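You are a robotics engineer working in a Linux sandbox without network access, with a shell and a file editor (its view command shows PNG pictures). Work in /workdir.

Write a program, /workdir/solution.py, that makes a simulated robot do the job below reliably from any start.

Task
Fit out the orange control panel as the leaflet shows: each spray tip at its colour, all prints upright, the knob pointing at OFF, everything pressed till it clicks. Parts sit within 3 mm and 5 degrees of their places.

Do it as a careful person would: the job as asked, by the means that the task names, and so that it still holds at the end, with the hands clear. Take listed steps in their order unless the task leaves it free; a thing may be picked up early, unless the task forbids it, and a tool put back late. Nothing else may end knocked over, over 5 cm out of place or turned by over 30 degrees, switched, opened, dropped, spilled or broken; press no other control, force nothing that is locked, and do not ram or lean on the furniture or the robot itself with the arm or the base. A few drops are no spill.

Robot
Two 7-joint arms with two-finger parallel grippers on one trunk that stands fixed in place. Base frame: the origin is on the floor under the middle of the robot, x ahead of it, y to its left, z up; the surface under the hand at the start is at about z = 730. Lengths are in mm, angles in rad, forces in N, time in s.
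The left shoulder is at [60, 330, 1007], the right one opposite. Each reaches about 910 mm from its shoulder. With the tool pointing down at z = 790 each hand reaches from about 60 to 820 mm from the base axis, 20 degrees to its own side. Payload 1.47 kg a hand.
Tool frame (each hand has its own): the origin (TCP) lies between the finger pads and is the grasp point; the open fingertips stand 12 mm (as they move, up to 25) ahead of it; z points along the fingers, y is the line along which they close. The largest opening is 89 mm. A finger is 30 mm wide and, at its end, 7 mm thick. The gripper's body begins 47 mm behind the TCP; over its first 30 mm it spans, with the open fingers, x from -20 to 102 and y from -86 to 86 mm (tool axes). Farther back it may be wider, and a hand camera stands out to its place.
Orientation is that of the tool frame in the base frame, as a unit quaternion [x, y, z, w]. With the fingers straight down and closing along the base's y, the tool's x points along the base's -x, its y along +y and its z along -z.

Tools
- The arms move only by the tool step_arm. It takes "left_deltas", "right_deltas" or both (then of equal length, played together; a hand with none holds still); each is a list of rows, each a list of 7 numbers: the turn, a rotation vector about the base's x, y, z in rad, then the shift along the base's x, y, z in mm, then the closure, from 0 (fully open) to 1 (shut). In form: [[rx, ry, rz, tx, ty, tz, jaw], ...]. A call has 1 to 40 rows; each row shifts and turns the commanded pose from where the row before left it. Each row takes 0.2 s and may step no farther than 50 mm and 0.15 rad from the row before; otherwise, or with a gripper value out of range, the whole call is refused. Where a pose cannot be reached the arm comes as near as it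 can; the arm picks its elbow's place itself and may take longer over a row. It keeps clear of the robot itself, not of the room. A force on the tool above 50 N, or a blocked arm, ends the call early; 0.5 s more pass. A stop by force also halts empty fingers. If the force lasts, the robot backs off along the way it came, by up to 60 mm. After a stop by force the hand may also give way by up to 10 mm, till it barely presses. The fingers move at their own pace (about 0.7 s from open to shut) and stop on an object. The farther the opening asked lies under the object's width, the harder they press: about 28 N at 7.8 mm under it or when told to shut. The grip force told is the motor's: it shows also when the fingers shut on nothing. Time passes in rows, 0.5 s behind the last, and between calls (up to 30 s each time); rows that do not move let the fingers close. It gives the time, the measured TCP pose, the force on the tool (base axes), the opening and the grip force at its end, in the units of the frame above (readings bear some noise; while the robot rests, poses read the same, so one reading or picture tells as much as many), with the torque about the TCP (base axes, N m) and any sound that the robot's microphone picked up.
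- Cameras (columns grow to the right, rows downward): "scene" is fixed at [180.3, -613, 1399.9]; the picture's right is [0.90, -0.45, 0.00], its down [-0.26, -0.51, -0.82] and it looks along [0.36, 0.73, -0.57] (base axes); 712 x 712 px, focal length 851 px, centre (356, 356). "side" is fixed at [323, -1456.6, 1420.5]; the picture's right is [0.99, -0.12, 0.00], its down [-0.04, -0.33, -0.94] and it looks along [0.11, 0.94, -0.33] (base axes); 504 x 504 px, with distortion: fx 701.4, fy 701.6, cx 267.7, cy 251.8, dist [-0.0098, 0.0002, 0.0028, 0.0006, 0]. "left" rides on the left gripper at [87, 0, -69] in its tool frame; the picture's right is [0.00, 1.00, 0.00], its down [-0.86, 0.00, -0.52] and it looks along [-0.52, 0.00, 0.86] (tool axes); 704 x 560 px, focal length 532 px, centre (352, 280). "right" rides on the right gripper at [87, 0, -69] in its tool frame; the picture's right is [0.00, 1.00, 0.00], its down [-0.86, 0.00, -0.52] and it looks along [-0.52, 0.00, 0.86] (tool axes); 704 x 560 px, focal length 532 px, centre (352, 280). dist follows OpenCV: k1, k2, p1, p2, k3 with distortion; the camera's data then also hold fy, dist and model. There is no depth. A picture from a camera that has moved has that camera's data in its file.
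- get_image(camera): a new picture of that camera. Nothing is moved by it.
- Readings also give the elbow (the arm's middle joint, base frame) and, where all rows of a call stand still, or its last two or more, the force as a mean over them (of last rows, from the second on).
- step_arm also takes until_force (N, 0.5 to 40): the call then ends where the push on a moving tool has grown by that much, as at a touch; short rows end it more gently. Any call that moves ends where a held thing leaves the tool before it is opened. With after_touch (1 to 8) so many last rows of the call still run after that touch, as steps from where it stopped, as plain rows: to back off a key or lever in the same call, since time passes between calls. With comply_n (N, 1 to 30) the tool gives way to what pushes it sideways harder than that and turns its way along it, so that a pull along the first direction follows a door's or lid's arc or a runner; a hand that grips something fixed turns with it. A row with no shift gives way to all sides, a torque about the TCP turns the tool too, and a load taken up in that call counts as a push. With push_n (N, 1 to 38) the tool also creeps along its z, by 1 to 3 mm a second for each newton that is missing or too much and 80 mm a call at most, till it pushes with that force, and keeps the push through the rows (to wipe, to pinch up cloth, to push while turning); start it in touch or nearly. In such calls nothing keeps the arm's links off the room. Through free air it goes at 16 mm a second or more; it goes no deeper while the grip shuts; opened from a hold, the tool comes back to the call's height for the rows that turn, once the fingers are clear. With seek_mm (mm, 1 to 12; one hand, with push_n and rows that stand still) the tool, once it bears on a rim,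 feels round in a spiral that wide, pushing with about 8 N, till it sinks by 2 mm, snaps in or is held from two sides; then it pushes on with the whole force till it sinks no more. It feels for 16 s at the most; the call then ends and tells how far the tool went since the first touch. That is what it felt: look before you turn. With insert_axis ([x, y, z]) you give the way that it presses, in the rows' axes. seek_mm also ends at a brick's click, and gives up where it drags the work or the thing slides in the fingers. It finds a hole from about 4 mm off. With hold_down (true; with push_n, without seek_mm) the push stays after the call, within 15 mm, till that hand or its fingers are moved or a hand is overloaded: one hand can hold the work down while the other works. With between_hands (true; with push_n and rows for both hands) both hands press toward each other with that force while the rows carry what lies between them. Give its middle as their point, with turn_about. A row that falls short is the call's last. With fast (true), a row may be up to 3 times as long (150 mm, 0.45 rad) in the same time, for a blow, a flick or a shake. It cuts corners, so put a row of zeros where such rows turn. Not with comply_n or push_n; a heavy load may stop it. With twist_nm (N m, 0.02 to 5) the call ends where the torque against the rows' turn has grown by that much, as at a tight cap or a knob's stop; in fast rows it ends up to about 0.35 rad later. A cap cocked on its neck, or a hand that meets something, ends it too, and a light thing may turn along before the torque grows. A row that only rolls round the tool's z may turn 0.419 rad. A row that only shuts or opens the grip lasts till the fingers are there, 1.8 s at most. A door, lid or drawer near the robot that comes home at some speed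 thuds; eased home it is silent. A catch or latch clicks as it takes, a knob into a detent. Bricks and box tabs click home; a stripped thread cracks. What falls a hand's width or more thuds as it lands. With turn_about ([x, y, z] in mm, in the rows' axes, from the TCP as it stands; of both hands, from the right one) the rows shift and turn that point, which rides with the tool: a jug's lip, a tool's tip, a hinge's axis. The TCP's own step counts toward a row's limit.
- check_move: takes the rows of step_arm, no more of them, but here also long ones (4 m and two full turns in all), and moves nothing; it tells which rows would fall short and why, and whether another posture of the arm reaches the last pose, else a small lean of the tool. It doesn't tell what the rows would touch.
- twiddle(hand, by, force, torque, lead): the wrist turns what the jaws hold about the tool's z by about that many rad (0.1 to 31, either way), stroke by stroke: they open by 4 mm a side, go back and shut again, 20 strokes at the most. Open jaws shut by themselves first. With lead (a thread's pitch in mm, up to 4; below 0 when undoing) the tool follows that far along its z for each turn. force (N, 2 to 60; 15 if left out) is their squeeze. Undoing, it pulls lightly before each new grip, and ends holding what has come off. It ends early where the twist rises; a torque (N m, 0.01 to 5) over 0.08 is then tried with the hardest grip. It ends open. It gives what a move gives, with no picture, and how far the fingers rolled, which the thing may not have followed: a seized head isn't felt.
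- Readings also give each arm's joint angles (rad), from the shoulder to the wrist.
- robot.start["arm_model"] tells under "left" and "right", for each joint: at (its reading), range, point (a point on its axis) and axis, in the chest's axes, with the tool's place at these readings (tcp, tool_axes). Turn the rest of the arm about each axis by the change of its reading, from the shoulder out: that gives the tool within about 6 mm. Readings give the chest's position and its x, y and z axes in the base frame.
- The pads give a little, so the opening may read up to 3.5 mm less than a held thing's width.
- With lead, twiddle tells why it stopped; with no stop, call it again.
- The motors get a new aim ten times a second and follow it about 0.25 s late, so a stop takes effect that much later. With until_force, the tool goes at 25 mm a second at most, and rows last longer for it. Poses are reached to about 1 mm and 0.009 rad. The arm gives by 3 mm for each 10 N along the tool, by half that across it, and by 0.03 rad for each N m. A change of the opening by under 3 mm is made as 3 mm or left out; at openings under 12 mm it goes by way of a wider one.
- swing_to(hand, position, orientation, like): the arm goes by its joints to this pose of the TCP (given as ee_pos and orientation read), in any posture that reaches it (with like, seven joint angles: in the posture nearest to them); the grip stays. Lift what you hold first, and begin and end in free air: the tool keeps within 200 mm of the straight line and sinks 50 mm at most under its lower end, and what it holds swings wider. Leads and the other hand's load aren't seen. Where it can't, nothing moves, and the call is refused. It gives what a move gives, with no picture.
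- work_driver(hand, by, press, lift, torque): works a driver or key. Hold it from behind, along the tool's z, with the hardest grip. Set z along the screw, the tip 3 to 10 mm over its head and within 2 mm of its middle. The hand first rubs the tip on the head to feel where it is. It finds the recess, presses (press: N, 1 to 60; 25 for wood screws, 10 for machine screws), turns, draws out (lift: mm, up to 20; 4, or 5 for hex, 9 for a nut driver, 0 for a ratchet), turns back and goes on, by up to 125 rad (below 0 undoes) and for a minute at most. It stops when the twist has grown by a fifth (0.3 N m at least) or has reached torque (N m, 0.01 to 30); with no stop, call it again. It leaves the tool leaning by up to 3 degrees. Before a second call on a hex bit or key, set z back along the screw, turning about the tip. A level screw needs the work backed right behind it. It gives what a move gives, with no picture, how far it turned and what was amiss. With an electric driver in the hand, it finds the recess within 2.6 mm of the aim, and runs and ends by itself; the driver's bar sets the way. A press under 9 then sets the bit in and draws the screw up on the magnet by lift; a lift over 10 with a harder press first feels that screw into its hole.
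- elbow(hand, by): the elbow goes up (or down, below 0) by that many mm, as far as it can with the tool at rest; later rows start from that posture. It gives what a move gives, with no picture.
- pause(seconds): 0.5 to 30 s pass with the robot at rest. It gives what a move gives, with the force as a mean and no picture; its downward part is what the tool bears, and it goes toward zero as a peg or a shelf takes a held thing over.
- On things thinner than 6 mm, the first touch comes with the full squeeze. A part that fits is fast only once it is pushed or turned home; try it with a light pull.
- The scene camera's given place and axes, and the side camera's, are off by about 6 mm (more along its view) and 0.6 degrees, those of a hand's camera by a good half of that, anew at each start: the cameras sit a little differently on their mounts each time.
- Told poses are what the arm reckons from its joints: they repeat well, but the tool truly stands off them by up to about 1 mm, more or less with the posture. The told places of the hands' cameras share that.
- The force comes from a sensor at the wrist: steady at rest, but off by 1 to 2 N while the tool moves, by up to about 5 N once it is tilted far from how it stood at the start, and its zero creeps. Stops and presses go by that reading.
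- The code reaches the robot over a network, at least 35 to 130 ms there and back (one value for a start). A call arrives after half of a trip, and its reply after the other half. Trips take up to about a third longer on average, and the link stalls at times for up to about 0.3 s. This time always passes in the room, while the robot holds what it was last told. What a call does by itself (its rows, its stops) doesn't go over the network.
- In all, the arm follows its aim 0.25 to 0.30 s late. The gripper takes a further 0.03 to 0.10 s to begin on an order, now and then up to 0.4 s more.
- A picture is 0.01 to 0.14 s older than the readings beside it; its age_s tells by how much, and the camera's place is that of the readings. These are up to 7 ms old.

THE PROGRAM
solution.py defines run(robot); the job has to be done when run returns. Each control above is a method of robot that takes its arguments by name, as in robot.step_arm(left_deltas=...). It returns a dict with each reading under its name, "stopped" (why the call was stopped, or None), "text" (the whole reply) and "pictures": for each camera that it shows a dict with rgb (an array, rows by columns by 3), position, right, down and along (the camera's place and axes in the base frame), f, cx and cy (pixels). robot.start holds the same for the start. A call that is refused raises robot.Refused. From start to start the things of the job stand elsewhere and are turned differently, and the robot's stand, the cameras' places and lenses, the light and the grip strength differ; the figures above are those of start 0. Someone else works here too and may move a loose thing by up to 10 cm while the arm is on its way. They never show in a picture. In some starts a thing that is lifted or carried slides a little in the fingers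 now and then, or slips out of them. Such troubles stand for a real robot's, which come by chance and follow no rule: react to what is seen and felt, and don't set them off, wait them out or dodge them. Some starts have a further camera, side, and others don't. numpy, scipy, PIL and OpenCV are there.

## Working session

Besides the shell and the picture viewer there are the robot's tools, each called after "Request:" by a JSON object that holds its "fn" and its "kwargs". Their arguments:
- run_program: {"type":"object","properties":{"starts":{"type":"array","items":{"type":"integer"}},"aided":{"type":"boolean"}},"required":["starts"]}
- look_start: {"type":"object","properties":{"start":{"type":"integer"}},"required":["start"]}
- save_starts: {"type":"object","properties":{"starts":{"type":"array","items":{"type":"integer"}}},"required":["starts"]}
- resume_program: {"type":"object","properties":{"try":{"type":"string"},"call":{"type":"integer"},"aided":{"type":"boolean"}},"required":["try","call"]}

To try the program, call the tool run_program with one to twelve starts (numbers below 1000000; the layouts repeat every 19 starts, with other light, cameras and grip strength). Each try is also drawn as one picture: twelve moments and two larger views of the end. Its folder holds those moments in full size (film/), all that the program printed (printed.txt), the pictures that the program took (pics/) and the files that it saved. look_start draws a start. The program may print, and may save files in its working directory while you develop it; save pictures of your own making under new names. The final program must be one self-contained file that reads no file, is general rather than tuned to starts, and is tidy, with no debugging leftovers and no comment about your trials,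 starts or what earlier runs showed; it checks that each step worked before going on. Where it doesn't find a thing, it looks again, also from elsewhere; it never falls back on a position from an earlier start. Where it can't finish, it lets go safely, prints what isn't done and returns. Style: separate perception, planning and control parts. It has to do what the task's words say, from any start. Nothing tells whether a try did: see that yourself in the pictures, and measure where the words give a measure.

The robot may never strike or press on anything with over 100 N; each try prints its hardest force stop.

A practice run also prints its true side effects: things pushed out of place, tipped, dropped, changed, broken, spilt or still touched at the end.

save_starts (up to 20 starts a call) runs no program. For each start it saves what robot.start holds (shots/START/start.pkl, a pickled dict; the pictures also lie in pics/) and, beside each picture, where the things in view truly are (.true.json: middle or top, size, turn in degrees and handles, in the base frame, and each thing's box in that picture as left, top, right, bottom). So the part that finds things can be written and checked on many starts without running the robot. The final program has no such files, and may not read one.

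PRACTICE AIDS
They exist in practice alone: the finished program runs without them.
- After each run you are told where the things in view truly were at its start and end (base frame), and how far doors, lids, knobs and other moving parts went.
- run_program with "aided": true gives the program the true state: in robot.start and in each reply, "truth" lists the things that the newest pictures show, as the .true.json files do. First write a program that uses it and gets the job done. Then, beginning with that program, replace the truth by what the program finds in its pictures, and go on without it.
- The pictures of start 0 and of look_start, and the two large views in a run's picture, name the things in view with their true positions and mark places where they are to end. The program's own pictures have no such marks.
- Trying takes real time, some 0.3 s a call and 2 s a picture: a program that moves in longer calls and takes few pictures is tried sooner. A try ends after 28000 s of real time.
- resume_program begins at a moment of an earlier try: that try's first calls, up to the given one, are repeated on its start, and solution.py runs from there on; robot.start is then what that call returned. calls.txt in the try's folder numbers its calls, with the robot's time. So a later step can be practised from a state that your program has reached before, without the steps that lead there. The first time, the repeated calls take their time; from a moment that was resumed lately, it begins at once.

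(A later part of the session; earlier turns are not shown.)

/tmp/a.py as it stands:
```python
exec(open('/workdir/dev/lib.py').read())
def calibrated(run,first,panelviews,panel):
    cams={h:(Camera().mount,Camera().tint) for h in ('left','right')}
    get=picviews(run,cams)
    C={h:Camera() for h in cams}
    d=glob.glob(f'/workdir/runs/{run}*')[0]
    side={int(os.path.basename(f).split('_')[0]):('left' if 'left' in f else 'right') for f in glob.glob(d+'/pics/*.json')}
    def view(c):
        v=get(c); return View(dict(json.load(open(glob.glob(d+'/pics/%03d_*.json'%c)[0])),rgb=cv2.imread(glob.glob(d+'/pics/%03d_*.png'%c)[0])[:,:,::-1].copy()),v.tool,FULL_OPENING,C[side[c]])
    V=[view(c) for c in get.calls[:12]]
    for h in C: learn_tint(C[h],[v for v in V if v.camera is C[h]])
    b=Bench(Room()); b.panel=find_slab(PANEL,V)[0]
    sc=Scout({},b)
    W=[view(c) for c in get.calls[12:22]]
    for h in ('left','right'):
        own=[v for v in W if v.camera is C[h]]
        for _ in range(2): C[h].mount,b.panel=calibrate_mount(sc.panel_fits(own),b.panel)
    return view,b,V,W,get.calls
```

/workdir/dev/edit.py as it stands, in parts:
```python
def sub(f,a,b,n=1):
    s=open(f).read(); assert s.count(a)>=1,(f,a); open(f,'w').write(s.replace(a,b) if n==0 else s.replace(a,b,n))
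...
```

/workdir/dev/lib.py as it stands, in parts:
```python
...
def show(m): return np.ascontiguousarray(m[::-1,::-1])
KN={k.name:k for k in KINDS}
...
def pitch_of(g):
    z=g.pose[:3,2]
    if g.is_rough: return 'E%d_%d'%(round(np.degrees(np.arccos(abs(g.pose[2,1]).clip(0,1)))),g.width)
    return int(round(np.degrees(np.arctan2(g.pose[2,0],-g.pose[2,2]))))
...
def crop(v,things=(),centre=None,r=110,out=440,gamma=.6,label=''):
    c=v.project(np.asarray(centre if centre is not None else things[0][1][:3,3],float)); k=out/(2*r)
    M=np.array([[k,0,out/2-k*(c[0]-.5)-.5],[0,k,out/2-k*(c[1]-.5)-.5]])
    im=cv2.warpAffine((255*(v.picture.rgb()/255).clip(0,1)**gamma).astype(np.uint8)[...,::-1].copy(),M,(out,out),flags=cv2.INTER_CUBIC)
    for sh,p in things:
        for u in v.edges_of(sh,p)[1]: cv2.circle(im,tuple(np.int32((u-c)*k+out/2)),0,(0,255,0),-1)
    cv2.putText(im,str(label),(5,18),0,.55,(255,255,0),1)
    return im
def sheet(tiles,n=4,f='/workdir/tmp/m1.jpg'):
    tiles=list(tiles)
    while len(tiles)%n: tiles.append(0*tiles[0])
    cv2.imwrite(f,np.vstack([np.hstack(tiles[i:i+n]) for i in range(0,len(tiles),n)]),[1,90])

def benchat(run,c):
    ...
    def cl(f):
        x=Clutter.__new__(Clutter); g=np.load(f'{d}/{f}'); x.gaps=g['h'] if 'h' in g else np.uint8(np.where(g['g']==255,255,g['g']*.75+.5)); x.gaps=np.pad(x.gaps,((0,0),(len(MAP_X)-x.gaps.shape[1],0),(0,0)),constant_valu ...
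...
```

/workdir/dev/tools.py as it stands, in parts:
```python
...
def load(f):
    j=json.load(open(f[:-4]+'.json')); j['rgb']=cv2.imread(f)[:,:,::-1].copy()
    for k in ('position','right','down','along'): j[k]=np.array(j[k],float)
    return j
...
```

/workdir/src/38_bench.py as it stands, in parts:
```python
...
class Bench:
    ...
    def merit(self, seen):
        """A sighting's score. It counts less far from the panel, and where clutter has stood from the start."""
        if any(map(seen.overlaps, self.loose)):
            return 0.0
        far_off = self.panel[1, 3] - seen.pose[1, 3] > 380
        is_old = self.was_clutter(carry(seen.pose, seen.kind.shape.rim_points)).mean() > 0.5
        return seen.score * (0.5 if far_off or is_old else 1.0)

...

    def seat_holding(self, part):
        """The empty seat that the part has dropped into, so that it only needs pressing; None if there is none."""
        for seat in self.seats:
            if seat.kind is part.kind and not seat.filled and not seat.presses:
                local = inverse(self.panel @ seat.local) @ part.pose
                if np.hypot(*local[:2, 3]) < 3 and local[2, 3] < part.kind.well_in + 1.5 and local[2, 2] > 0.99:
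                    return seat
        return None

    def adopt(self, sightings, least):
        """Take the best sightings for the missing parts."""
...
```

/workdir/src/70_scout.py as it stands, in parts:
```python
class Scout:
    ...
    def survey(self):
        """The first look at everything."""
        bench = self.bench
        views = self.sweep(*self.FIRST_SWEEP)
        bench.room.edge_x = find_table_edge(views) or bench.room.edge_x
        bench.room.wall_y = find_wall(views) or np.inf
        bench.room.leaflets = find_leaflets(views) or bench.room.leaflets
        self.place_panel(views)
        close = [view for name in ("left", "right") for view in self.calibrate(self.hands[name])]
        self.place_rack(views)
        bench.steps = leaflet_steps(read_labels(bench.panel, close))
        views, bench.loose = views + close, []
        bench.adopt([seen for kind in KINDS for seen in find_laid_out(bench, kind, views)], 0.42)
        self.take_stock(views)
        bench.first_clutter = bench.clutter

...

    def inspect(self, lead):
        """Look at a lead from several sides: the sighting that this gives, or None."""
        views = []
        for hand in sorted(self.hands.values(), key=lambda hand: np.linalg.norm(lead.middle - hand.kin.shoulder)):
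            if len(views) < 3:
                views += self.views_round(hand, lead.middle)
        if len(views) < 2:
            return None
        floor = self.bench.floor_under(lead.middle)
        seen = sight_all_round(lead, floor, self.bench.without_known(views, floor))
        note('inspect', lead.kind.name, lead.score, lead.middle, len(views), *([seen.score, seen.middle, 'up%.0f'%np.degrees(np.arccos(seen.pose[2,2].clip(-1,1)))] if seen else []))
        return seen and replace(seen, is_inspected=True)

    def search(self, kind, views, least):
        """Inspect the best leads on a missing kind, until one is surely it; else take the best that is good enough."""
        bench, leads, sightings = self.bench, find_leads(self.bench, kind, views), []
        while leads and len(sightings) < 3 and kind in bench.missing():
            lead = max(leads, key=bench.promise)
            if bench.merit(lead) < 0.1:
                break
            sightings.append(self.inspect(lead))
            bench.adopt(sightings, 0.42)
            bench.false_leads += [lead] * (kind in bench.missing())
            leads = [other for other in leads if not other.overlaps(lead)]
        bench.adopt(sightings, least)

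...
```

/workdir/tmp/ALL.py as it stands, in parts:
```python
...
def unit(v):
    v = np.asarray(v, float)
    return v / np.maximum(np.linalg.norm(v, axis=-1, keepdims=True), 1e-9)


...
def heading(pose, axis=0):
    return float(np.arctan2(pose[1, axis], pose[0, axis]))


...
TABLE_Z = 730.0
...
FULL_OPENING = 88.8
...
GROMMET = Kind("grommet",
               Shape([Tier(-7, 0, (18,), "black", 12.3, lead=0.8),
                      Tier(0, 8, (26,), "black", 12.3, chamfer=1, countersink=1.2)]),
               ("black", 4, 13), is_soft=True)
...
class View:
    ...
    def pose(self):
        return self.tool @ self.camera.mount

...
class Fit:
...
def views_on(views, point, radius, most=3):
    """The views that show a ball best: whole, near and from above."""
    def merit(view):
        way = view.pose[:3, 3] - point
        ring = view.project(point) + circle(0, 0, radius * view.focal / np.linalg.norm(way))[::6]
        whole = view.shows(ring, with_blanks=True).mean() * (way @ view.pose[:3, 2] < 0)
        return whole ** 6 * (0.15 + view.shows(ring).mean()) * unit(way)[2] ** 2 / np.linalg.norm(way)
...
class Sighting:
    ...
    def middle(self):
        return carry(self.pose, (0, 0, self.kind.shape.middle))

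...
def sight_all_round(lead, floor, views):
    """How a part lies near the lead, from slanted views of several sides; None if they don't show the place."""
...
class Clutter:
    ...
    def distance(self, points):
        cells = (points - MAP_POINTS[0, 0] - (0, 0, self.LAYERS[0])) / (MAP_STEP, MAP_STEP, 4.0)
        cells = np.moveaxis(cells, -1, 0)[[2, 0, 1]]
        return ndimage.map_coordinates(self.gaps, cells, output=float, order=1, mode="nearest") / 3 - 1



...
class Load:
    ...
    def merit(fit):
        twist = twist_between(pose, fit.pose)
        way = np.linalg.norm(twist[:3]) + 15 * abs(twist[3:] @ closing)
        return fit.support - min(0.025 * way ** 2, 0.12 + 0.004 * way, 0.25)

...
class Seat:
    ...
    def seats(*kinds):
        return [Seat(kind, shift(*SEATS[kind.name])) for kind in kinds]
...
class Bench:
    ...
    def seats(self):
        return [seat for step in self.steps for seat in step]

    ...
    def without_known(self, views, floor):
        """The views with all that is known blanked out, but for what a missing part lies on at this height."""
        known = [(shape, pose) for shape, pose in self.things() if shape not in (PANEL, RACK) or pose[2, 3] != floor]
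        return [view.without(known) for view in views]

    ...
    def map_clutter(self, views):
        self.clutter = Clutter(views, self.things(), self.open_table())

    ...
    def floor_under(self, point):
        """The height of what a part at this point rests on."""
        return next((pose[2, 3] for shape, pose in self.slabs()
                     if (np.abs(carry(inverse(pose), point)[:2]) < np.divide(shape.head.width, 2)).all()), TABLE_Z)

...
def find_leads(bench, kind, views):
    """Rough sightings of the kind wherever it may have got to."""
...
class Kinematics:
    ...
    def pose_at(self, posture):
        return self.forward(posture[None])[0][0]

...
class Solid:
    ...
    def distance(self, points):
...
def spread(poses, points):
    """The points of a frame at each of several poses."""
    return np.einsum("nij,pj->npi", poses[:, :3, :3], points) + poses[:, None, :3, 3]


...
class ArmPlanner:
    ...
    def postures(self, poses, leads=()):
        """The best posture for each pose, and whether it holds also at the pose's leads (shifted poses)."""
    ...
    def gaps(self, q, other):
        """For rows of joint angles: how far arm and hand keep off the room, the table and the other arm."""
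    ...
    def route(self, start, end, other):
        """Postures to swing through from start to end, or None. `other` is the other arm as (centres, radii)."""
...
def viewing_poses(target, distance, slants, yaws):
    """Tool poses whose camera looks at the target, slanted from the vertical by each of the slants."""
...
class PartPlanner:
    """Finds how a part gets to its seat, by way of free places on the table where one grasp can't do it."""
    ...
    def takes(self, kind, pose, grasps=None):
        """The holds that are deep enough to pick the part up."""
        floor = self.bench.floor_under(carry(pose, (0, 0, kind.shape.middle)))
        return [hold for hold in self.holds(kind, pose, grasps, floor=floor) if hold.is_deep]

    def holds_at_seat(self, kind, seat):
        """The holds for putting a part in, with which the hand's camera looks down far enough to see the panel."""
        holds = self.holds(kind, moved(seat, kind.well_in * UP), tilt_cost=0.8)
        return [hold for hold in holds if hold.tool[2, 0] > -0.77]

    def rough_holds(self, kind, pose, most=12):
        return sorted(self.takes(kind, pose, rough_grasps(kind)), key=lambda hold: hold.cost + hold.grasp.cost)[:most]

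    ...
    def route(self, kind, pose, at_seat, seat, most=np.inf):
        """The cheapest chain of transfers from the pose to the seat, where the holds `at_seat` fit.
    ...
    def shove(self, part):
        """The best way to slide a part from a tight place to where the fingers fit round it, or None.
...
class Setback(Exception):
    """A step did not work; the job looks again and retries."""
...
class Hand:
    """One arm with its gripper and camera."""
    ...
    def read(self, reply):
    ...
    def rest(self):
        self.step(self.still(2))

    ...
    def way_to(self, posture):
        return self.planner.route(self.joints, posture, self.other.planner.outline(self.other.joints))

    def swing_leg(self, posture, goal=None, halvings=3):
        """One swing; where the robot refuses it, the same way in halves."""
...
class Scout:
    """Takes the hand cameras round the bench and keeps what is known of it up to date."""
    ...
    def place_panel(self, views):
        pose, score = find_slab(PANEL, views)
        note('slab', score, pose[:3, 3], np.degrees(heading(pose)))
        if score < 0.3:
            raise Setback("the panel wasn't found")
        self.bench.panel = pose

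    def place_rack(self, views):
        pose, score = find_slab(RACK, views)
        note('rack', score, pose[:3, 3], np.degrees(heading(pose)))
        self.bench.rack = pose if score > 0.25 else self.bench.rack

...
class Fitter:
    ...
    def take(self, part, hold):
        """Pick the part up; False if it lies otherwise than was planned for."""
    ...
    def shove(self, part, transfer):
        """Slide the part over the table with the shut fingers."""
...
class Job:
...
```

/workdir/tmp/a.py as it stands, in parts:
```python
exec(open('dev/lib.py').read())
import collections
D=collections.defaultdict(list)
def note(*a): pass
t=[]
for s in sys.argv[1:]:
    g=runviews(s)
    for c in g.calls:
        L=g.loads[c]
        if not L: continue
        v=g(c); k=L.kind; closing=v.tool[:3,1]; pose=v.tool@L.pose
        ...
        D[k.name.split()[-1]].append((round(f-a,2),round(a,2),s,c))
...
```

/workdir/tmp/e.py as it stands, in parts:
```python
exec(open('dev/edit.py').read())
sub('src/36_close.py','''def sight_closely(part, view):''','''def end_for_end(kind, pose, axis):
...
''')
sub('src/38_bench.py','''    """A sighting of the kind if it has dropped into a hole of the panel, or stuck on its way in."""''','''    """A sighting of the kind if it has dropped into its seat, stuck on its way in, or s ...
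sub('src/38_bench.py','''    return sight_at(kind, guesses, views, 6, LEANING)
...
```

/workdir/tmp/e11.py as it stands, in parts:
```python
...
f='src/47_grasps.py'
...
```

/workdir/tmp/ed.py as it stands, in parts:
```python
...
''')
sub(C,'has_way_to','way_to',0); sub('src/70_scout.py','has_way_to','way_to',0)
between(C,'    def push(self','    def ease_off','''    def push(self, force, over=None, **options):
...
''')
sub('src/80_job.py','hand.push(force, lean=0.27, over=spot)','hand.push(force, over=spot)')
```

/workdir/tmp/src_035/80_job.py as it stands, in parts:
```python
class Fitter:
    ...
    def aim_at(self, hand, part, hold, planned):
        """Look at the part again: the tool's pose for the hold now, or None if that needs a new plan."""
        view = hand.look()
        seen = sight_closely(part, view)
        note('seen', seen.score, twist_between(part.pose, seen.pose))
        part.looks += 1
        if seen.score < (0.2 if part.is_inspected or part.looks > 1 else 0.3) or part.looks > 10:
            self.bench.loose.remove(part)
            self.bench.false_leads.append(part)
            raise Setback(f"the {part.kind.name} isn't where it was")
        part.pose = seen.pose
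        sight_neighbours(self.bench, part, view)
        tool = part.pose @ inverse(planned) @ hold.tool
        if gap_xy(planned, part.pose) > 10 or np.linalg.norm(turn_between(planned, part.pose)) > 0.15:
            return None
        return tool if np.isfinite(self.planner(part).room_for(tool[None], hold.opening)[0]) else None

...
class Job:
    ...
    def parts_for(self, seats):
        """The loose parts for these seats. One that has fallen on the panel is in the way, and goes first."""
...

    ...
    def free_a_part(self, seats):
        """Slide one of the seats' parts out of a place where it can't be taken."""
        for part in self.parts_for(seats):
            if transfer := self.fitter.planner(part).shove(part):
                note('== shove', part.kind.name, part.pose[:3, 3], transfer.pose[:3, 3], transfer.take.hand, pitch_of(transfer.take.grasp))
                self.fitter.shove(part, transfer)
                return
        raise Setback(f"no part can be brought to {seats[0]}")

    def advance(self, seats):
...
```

```bash
cd /workdir && cat > /tmp/b.py <<'E'
exec(open('/tmp/a.py').read())
view,b0,V,W,calls=calibrated('040_start106',0,0,0)
b,arms=benchat('036_start87',1025)
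b.loose=[]
for k,s in enumerate(b.seats): s.filled=s.home=k!=12
vs=[view(c) for c in calls if 1257<=c<=1319]
sc=Scout({},b); sc.place_panel(vs); sc.place_rack(vs); print(b.panel[:3,3],np.degrees(heading(b.panel)))
b.map_clutter(vs)
k=KN['green tip']
leads=find_leads(b,k,vs)
for l in sorted(leads,key=b.merit,reverse=True)[:6]: print('lead',round(l.score,2),round(b.merit(l),2),l.middle)
def insp(cs,lead):
    v=[view(c) for c in cs]; f=b.floor_under(lead.middle); s=sight_all_round(lead,f,b.without_known(v,f)); print('insp',round(s.score,2),round(b.merit(s),2),s.middle,s.pose[2,2]); return s
def near(p): return min(leads,key=lambda l:np.linalg.norm(l.middle[:2]-p))
g=insp((1324,1327,1330,1333,1336),near((451,-317)))
insp((1342,1345,1348,1351),near((700,122)))
insp((1355,1358,1361,1364),near((700,277)))
vs+=[view(c) for c in calls if 1368<=c<=1425]
b.map_clutter(vs)
leads=find_leads(b,k,vs)
for l in sorted(leads,key=b.merit,reverse=True)[:6]: print('lead',round(l.score,2),round(b.merit(l),2),l.middle)
insp((1446,1449,1452),near((708,136)))
insp((1456,1459,1462),near((708,210)))
b.loose=[g]; b.map_clutter(vs)
P=PartPlanner(arms,b,g); goal=b.panel@b.seats[12].local
at=P.holds_at_seat(k,goal); print(len(at),len(P.takes(k,g.pose)))
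r=P.route(k,g.pose,at,goal); print(r and [(t.take.hand,pitch_of(t.take.grasp),t.cost) for t in r])
pickle.dump((b.clutter.gaps,b.first_clutter.gaps),open('/tmp/cl.pkl','wb'))
im=np.hstack([show(np.uint8((c.gaps[1]<3)*255)) for c in (b.first_clutter,b.clutter)]); cv2.imwrite('tmp/m1.jpg',im)
E
python3 /tmp/b.py
```

```text
[628.68 136.12 764.58] -93.94979340633508
lead 0.5 0.25 [ 451.18 -317.41  741.08]
lead 0.5 0.25 [ 451.18 -317.39  741.1 ]
lead 0.5 0.25 [ 451.19 -317.41  741.08]
lead 0.25 0.25 [699.21 122.75 740.34]
lead 0.18 0.18 [701.77 276.06 740.96]
lead 0.12 0.12 [706.17 131.25 740.92]
insp 0.59 0.29 [ 450.46 -317.32  742.03] 0.007757606477073769
insp 0.19 0.19 [682.32 123.56 778.65] -0.38889786464739884
insp 0.03 0.03 [703.27 273.18 741.48] 0.0064149832602881434
lead 0.49 0.25 [ 451.06 -316.96  741.07]
lead 0.49 0.25 [ 451.1  -316.98  741.07]
lead 0.49 0.25 [ 451.1  -316.97  741.07]
lead 0.12 0.12 [688.93 133.72 741.22]
lead 0.08 0.08 [695.89 133.89 740.95]
lead 0.05 0.05 [480.06 -82.38 756.25]
insp 0.19 0.19 [695.75 136.51 775.32] -0.00208557913651775
insp 0.19 0.19 [685.05 135.02 775.68] -0.005127895676496287
305 26
[('right', -45, np.float64(2.963080408499022))]
```

```bash
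cd /workdir && grep -H "inspect" runs/0[23]*/notes.txt | sed 's#runs/##; s#/notes.txt:# #' | python3 -c "
import sys,re
for l in sys.stdin:
    m=re.findall(r'\[([^\]]*)\]',l)
    if len(m)==2:
        y=float(m[1].split()[1]); s=float(l.split(']')[1].split()[1])
        if y<-180 and s>0.24: print(l.strip())
        elif s<0.42 and s>.2 and 'black' not in l: print('   low',l.strip())
"
```

```text
   low 027_start3 1093 inspect rocker 0.33 [588.1 43.7 764.1] 5 0.36 [587.4 44.2 762.9] up2
   low 027_start5 190 inspect grommet 0.44 [765.5 269.0 742.8] 3 0.35 [765.3 269.6 743.2] up90
   low 027_start5 265 inspect grommet 0.24 [766.8 273.2 737.5] 3 0.35 [765.4 269.4 743.1] up90
027_start5 295 inspect grommet 0.21 [626.4 -427.0 741.5] 5 0.34 [646.4 -431.5 742.3] up103
   low 027_start5 437 inspect grommet 0.24 [755.4 109.8 771.8] 4 0.38 [755.5 109.4 771.1] up0
   low 027_start5 754 inspect grommet 0.29 [766.2 273.0 743.5] 3 0.39 [766.3 273.8 743.0] up90
   low 027_start5 1646 inspect white tip 0.48 [755.6 41.4 775.8] 4 0.26 [754.3 43.2 775.8] up90
027_start5 1669 inspect white tip 0.35 [593.4 -196.3 746.2] 5 0.34 [596.1 -193.8 749.5] up157
   low 027_start5 1748 inspect white tip 0.57 [756.1 41.6 775.5] 4 0.23 [754.5 43.2 776.0] up90
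   low 027_start5 2305 inspect green tip 0.14 [810.7 87.5 741.0] 3 0.24 [791.5 88.1 747.2] up41
   low 029_start19 912 inspect white tip 0.48 [527.3 -122.0 741.0] 5 0.41 [527.4 -121.1 741.0] up90
029_start19 928 inspect white tip 0.33 [548.4 -194.4 746.4] 5 0.34 [543.1 -192.7 747.9] up156
   low 029_start34 97 inspect indicator 0.40 [603.7 -59.0 741.2] 4 0.41 [602.0 -58.5 741.0] up90
029_start41 908 inspect green tip 0.61 [740.6 -248.1 746.4] 3 0.59 [740.8 -247.9 746.0] up179
030_start54 493 inspect meter 0.58 [749.5 -184.8 743.2] 3 0.56 [749.6 -185.0 743.1] up1
   low 035_start75 479 inspect meter 0.30 [529.9 -140.9 742.2] 5 0.37 [530.3 -141.1 742.4] up80
036_start82 1060 inspect green tip 0.52 [484.1 -402.7 741.5] 5 0.51 [484.3 -402.4 741.7] up90
   low 036_start82 1071 inspect green tip 0.17 [708.6 119.5 740.9] 3 0.26 [699.8 122.3 744.6] up93
036_start82 1169 inspect green tip 0.48 [484.8 -402.7 741.5] 5 0.52 [484.4 -402.5 741.8] up90
   low 036_start82 1180 inspect green tip 0.17 [708.8 122.5 740.8] 3 0.21 [703.3 132.0 741.0] up90
036_start90 100 inspect white tip 0.34 [540.7 -194.7 746.4] 5 0.32 [548.5 -197.7 746.7] up0
```

```bash
cd /workdir && cat > /tmp/c.py <<'E'
exec(open('/tmp/a.py').read())
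view,b0,V,W,calls=calibrated('040_start107',0,0,0)
b,arms=benchat('036_start88',328)
print([l[:3,3] for l in b.room.leaflets],[np.degrees(heading(l)) for l in b.room.leaflets],b.room.wall_y)
b.loose=[p for p in b.loose if p.kind is not GROMMET]
vs=[view(c) for c in calls if 350<=c<=411]
sc=Scout({},b); sc.place_panel(vs); sc.place_rack(vs); print(b.panel[:3,3],np.degrees(heading(b.panel)))
b.map_clutter(vs)
k=GROMMET
leads=find_leads(b,k,vs)
L=sorted(leads,key=b.merit,reverse=True)
for l in L[:4]: print('lead',round(l.score,2),round(b.merit(l),2),l.middle,l.pose[:3,2])
v=[view(416)]+views_on(vs,L[0].middle,20)
print(len(v))
for u in (v,v[:1],v[1:]):
    s=sight_all_round(L[0],TABLE_Z,b.without_known(u,TABLE_Z)); print('insp',round(s.score,2),round(b.merit(s),2),s.middle,s.pose[:3,2])
s=sight_all_round(L[0],TABLE_Z,b.without_known(v,TABLE_Z))
sheet([crop(u,[(k.shape,s.pose)],r=50,out=300) for u in v],4)
b.loose.append(s); b.map_clutter(vs)
P=PartPlanner(arms,b,s); goal=b.panel@b.seats[4].local
at=P.holds_at_seat(k,goal); print(len(at),len(P.takes(k,s.pose)),len(P.rough_holds(k,s.pose)))
r=P.route(k,s.pose,at,goal); print(r and [(t.take.hand,pitch_of(t.take.grasp),t.cost) for t in r])
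t=P.shove(s); print(t and (t.pose[:3,3],t.cost))
A=arms['left']
for d in (200,260,290,350,420):
  for sl in (0,.15,.3,.45,.6,.75,.9,1.05):
    yaws=np.arange(-3,3.1,.25); poses=viewing_poses(s.middle,d,[sl],yaws); q,f=A.postures(poses); o=spread(poses,A.HAND)
    f&=(b.room.distance(o).min(1)>25)&(o[...,2].min(1)>TABLE_Z+100)
    if f.any(): print(d,sl,yaws[f])
E
python3 /tmp/c.py
```

```text
[array([832., 168., 730.]), array([ 832., -328.,  730.])] [np.float64(0.0), np.float64(-0.5)] 546.0
[635.97 190.3  763.99] -90.35859878684884
lead 0.7 0.7 [827.78 370.76 741.42] [-0.86  0.08  0.5 ]
lead 0.53 0.53 [826.07 371.58 737.8 ] [-0. -0.  1.]
lead 0.33 0.17 [ 619.09 -350.93  743.  ] [-1.   -0.04  0.  ]
lead 0.33 0.16 [ 619.64 -349.17  743.  ] [-1.   -0.06 -0.  ]
4
insp 0.67 0.67 [827.78 370.8  741.31] [-0.86  0.08  0.5 ]
insp 0.58 0.58 [827.27 370.56 741.59] [-0.86  0.07  0.5 ]
insp 0.7 0.7 [827.78 370.76 741.42] [-0.86  0.08  0.5 ]
218 5 12
[('left', 36, np.float64(2.0157986516557616))]
None
260 0 [-3.   -2.75 -2.5  -2.25  2.5   2.75  3.  ]
260 0.15 [-3.   -2.75 -2.5  -2.25  2.5   2.75  3.  ]
260 0.75 [-0.5  -0.25  0.5   0.75  1.  ]
260 0.9 [-0.5  -0.25  0.    0.25  0.5   0.75  1.  ]
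260 1.05 [-0.25  0.    0.25  0.5   0.75  1.  ]
290 0 [-3.   -2.75 -2.5  -2.25  2.5   2.75  3.  ]
290 0.15 [-3.   -2.75 -2.5   2.5   2.75  3.  ]
290 0.6 [-0.25  0.5 ]
290 0.75 [-0.5  -0.25  0.5   0.75  1.  ]
290 0.9 [-0.25  0.25  0.5   0.75  1.  ]
290 1.05 [-0.25  0.    0.25  0.5   0.75  1.  ]
350 0 [-3.   -2.75 -2.5  -2.25  2.5   2.75  3.  ]
350 0.15 [-3.   -2.75  3.  ]
350 0.6 [-0.5  -0.25  0.5   0.75]
350 0.75 [-0.25  0.5   0.75  1.  ]
350 0.9 [-0.25  0.25  0.5   0.75  1.  ]
350 1.05 [-0.25  0.    0.25  0.5   0.75  1.  ]
420 0 [-3.   -2.75 -2.5   2.75  3.  ]
420 0.6 [-0.25  0.5   0.75]
420 0.75 [-0.25  0.5   0.75  1.  ]
420 0.9 [-0.25  0.5   0.75  1.  ]
420 1.05 [0.25 0.5  0.75 1.  ]
```

View /workdir/tmp/m1.jpg

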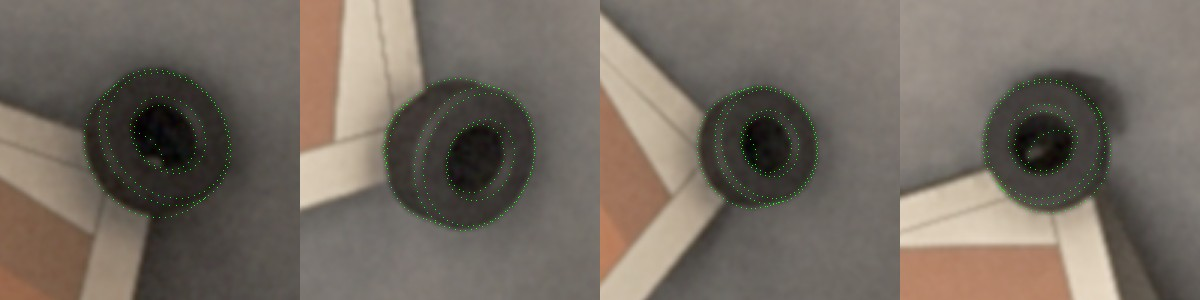

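```bash
cd /workdir && ls dev && cat dev/edit.py && cp -r src tmp/src_040 && python3 - <<'E'
exec(open('dev/edit.py').read())
sub('src/38_bench.py','''        """A sighting's score. It counts less far from the panel, and where clutter has stood from the start."""
        if any(map(seen.overlaps, self.loose)):
            return 0.0
''','''        """A sighting's score. A doubtful one counts less far from the panel, and where clutter has always stood."""
        if any(map(seen.overlaps, self.loose)):
            return 0.0
        if seen.is_inspected and seen.score > SURE:
            return seen.score
''')
sub('src/38_bench.py','''    def seat_holding(self, part):''','''    def discard(self, part):
        """Give up a sighting that has led nowhere, so that its part is searched for anew."""
        self.loose.remove(part)
        self.false_leads.append(part)

    def seat_holding(self, part):''')
s=open('src/38_bench.py').read(); open('src/38_bench.py','w').write('SURE = 0.42\n\n\n'+s.lstrip('\n'))
sub('src/70_scout.py','views)], 0.42)','views)], SURE)')
sub('src/70_scout.py','bench.adopt(sightings, 0.42)','bench.adopt(sightings, SURE)')
sub('src/70_scout.py','''    def inspect(self, lead):
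        """Look at a lead from several sides: the sighting that this gives, or None."""''','''    def inspect(self, lead, earlier):
        """Look at a lead from several sides: the sighting, or None. In a tight place the earlier views fill in."""''')
sub('src/70_scout.py','''        if len(views) < 2:
            return None
''','''        if len(views) < 2:
            views += earlier
''')
sub('src/70_scout.py','self.inspect(lead))','self.inspect(lead, views))')
sub('src/80_job.py','''            self.bench.loose.remove(part)
            self.bench.false_leads.append(part)
''','''            self.bench.discard(part)
''')
sub('src/80_job.py','''                return
        raise Setback(f"no part can''','''                return
        for part in self.parts_for(seats):
            self.bench.discard(part)
        raise Setback(f"no part can''')
E
head -c 300 src/38_bench.py; grep -h "SETBACK" runs/0[34]*/notes.txt | sed 's/^[0-9]* //' | sort | uniq -c | sort -rn | head -30
```

```text
base.py
check.py
collect.py
cross.py
drops.py
edit.py
exp.py
final.py
fitdim.py
kin0.py
lib.py
notes.py
t16.py
tools.py

def sub(f,a,b,n=1):
    s=open(f).read(); assert s.count(a)>=1,(f,a); open(f,'w').write(s.replace(a,b) if n==0 else s.replace(a,b,n))
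def between(f,a,b,new):
    s=open(f).read(); i=s.index(a); j=s.index(b,i) if b else len(s); open(f,'w').write(s[:i]+new+s[j:])
SURE = 0.42


@dataclass(eq=False)
class Seat:
    """A part's place on the panel, with its pose there and how far the work on it has come."""
    kind: Kind
    local: np.ndarray
    filled: bool = False
    has_clicked: bool = False
    presses: int = 0
    home: bool = False

    def __str__(self      8 SETBACK Setback("the left arm can't swing there") 
      5 SETBACK Setback("the grommet isn't where it was") 
      4 SETBACK Setback('the right arm has no clear way') 
      4 SETBACK Setback('the grommet slipped out of the fingers') 
      3 SETBACK Setback('the indicator slipped out of the fingers') 
      3 SETBACK Setback('the gauge slipped out of the fingers') 
      3 SETBACK Setback('the fingers missed the grommet') 
      3 SETBACK Setback("the indicator isn't where it was") 
      2 SETBACK Setback('the white tip slipped out of the fingers') 
      2 SETBACK Setback('the green tip slipped out of the fingers') 
      1 SETBACK Setback('the right hand met something on its way down') 
      1 SETBACK Setback('the meter slipped out of the fingers') 
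      1 SETBACK Setback('the knob slipped out of the fingers') 
      1 SETBACK Setback('the black tip slipped out of the fingers') 
      1 SETBACK Setback("the yellow tip hasn't clicked") 
      1 SETBACK Setback("the rocker isn't where it was") 
      1 SETBACK Setback("the panel isn't where it was") 
      1 SETBACK Setback("the meter isn't where it was") 
      1 SETBACK Setback("the grommet didn't go in") 
      1 SETBACK Setback("the green tip hasn't clicked") 
      1 SETBACK Setback("the gauge isn't where it was") 
      1 SETBACK Setback("the black tip hasn't clicked") 
```

```bash
cd /workdir && cat dev/drops.py; cat build.sh; ls runs | grep -E '^0(2[5-9])' | tr '\n' ' '
```

```text
import random as _rnd
_dropped=set(); _R=_rnd.Random(); _P=(0.3,0.2)
_bring=Job.bring; _take=Fitter.take; _gover=Fitter.go_over; _plan=[None]
def _bring2(self,seat,part,route):
    if not _dropped: _R.seed(float(part.pose[0,3]))
    if seat not in _dropped:
        _dropped.add(seat); r=_R.random(); _plan[0]='lift' if r<_P[0] else 'over' if r<_P[0]+_P[1] else None
    _bring(self,seat,part,route)
def _drop(hand):
    note('DROP',_plan[0],hand.pose[:3,3]); _plan[0]=None; hand.set_opening(hand.opening+16); hand.rest()
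def _take2(self,part,hold):
    ok=_take(self,part,hold)
    if ok and _plan[0]=='lift':
        hand=self.hands[hold.hand]
        hand.line(nudged(hand.aim,np.r_[0,0,_R.uniform(-30,0),hand.aim[:3,1]*_R.uniform(-.3,.3)])); _drop(hand)
    return ok
def _gover2(self,hold):
    hand=_gover(self,hold)
    if hand.load and _plan[0]=='over':
        if _R.random()<.6: hand.line(moved(hand.aim,(_R.uniform(-110,0),_R.uniform(-40,40),0)))
        _drop(hand)
    return hand
Job.bring,Fitter.take,Fitter.go_over=_bring2,_take2,_gover2
Job.MOST_SETBACKS=5
cd /workdir; cat src/*.py dev/notes.py "$@" > solution.py; python3 -m py_compile solution.py
025_start28 026_start0 026_start3 026_start5 026_start9 027_start3 027_start5 028_start19 028_start20 028_start21 028_start22 028_start23 028_start30 028_start31 028_start32 028_start33 028_start34 028_start35 028_start36 029_start19 029_start33 029_start34 029_start35 029_start36 029_start37 029_start38 029_start39 029_start40 029_start41 029_start42 029_start43 
```

```bash
cd /workdir && cat > dev/drops2.py <<'E'

import random as _rnd
_R=_rnd.Random(); _seen=set(); _armed=[False]
_bring=Job.bring; _swing=Hand.swing
def _bring2(self,seat,part,route):
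    if not _seen: _R.seed(float(part.pose[0,3]))
    if (seat,len(route)) not in _seen:
        _seen.add((seat,len(route))); _armed[0]=_R.random()<0.3
    _bring(self,seat,part,route)
def _swing2(self,goal,posture):
    if self.load and _armed[0] and (way:=self.way_to(posture)):
        _armed[0]=False; stops=[self.joints]+way; k=_R.randrange(len(way)); u=_R.uniform(0.05,0.9)
        for s in way[:k]: self.swing_leg(s)
        q=stops[k]*(1-u)+stops[k+1]*u; self.swing_leg(q)
        d=(self.kin.pose_at(q+0.05*(stops[k+1]-stops[k]))[:3,3]-self.pose[:3,3])*(1,1,0); d=unit(d+1e-6)*_R.uniform(0,14)
        note('DROP',self.load.kind.name,self.pose[:3,3],d); c=float(np.clip(1-(self.opening+16)/FULL_OPENING,0,1))
        rows=[[0,0,0,*d.tolist(),self.closure]]+[[0,0,0,*d.tolist(),c]]*2; self.closure=c
        self.step(rows); self.rest()
    _swing(self,goal,posture)
Hand.swing=_swing2; Job.bring=_bring2
_free=Job.free_a_part; _fails=Counter(); _skipped=[]
def _free2(self,seats):
    try: _free(self,seats)
    except Setback as e:
        if 'no part' in str(e):
            _fails[seats[0]]+=1
            if _fails[seats[0]]>=2:
                lost=[s for s in seats]; note('GIVEUP',[str(s) for s in lost]); print('GIVEUP',[str(s) for s in lost])
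                for step in self.bench.steps:
                    step[:]=[s for s in step if not any(np.allclose(s.local[:2,3],l.local[:2,3]) for l in lost)]
                _skipped.append(1)
        raise
Job.free_a_part=_free2
E
sh build.sh dev/drops2.py
```

```text
(no output)
```

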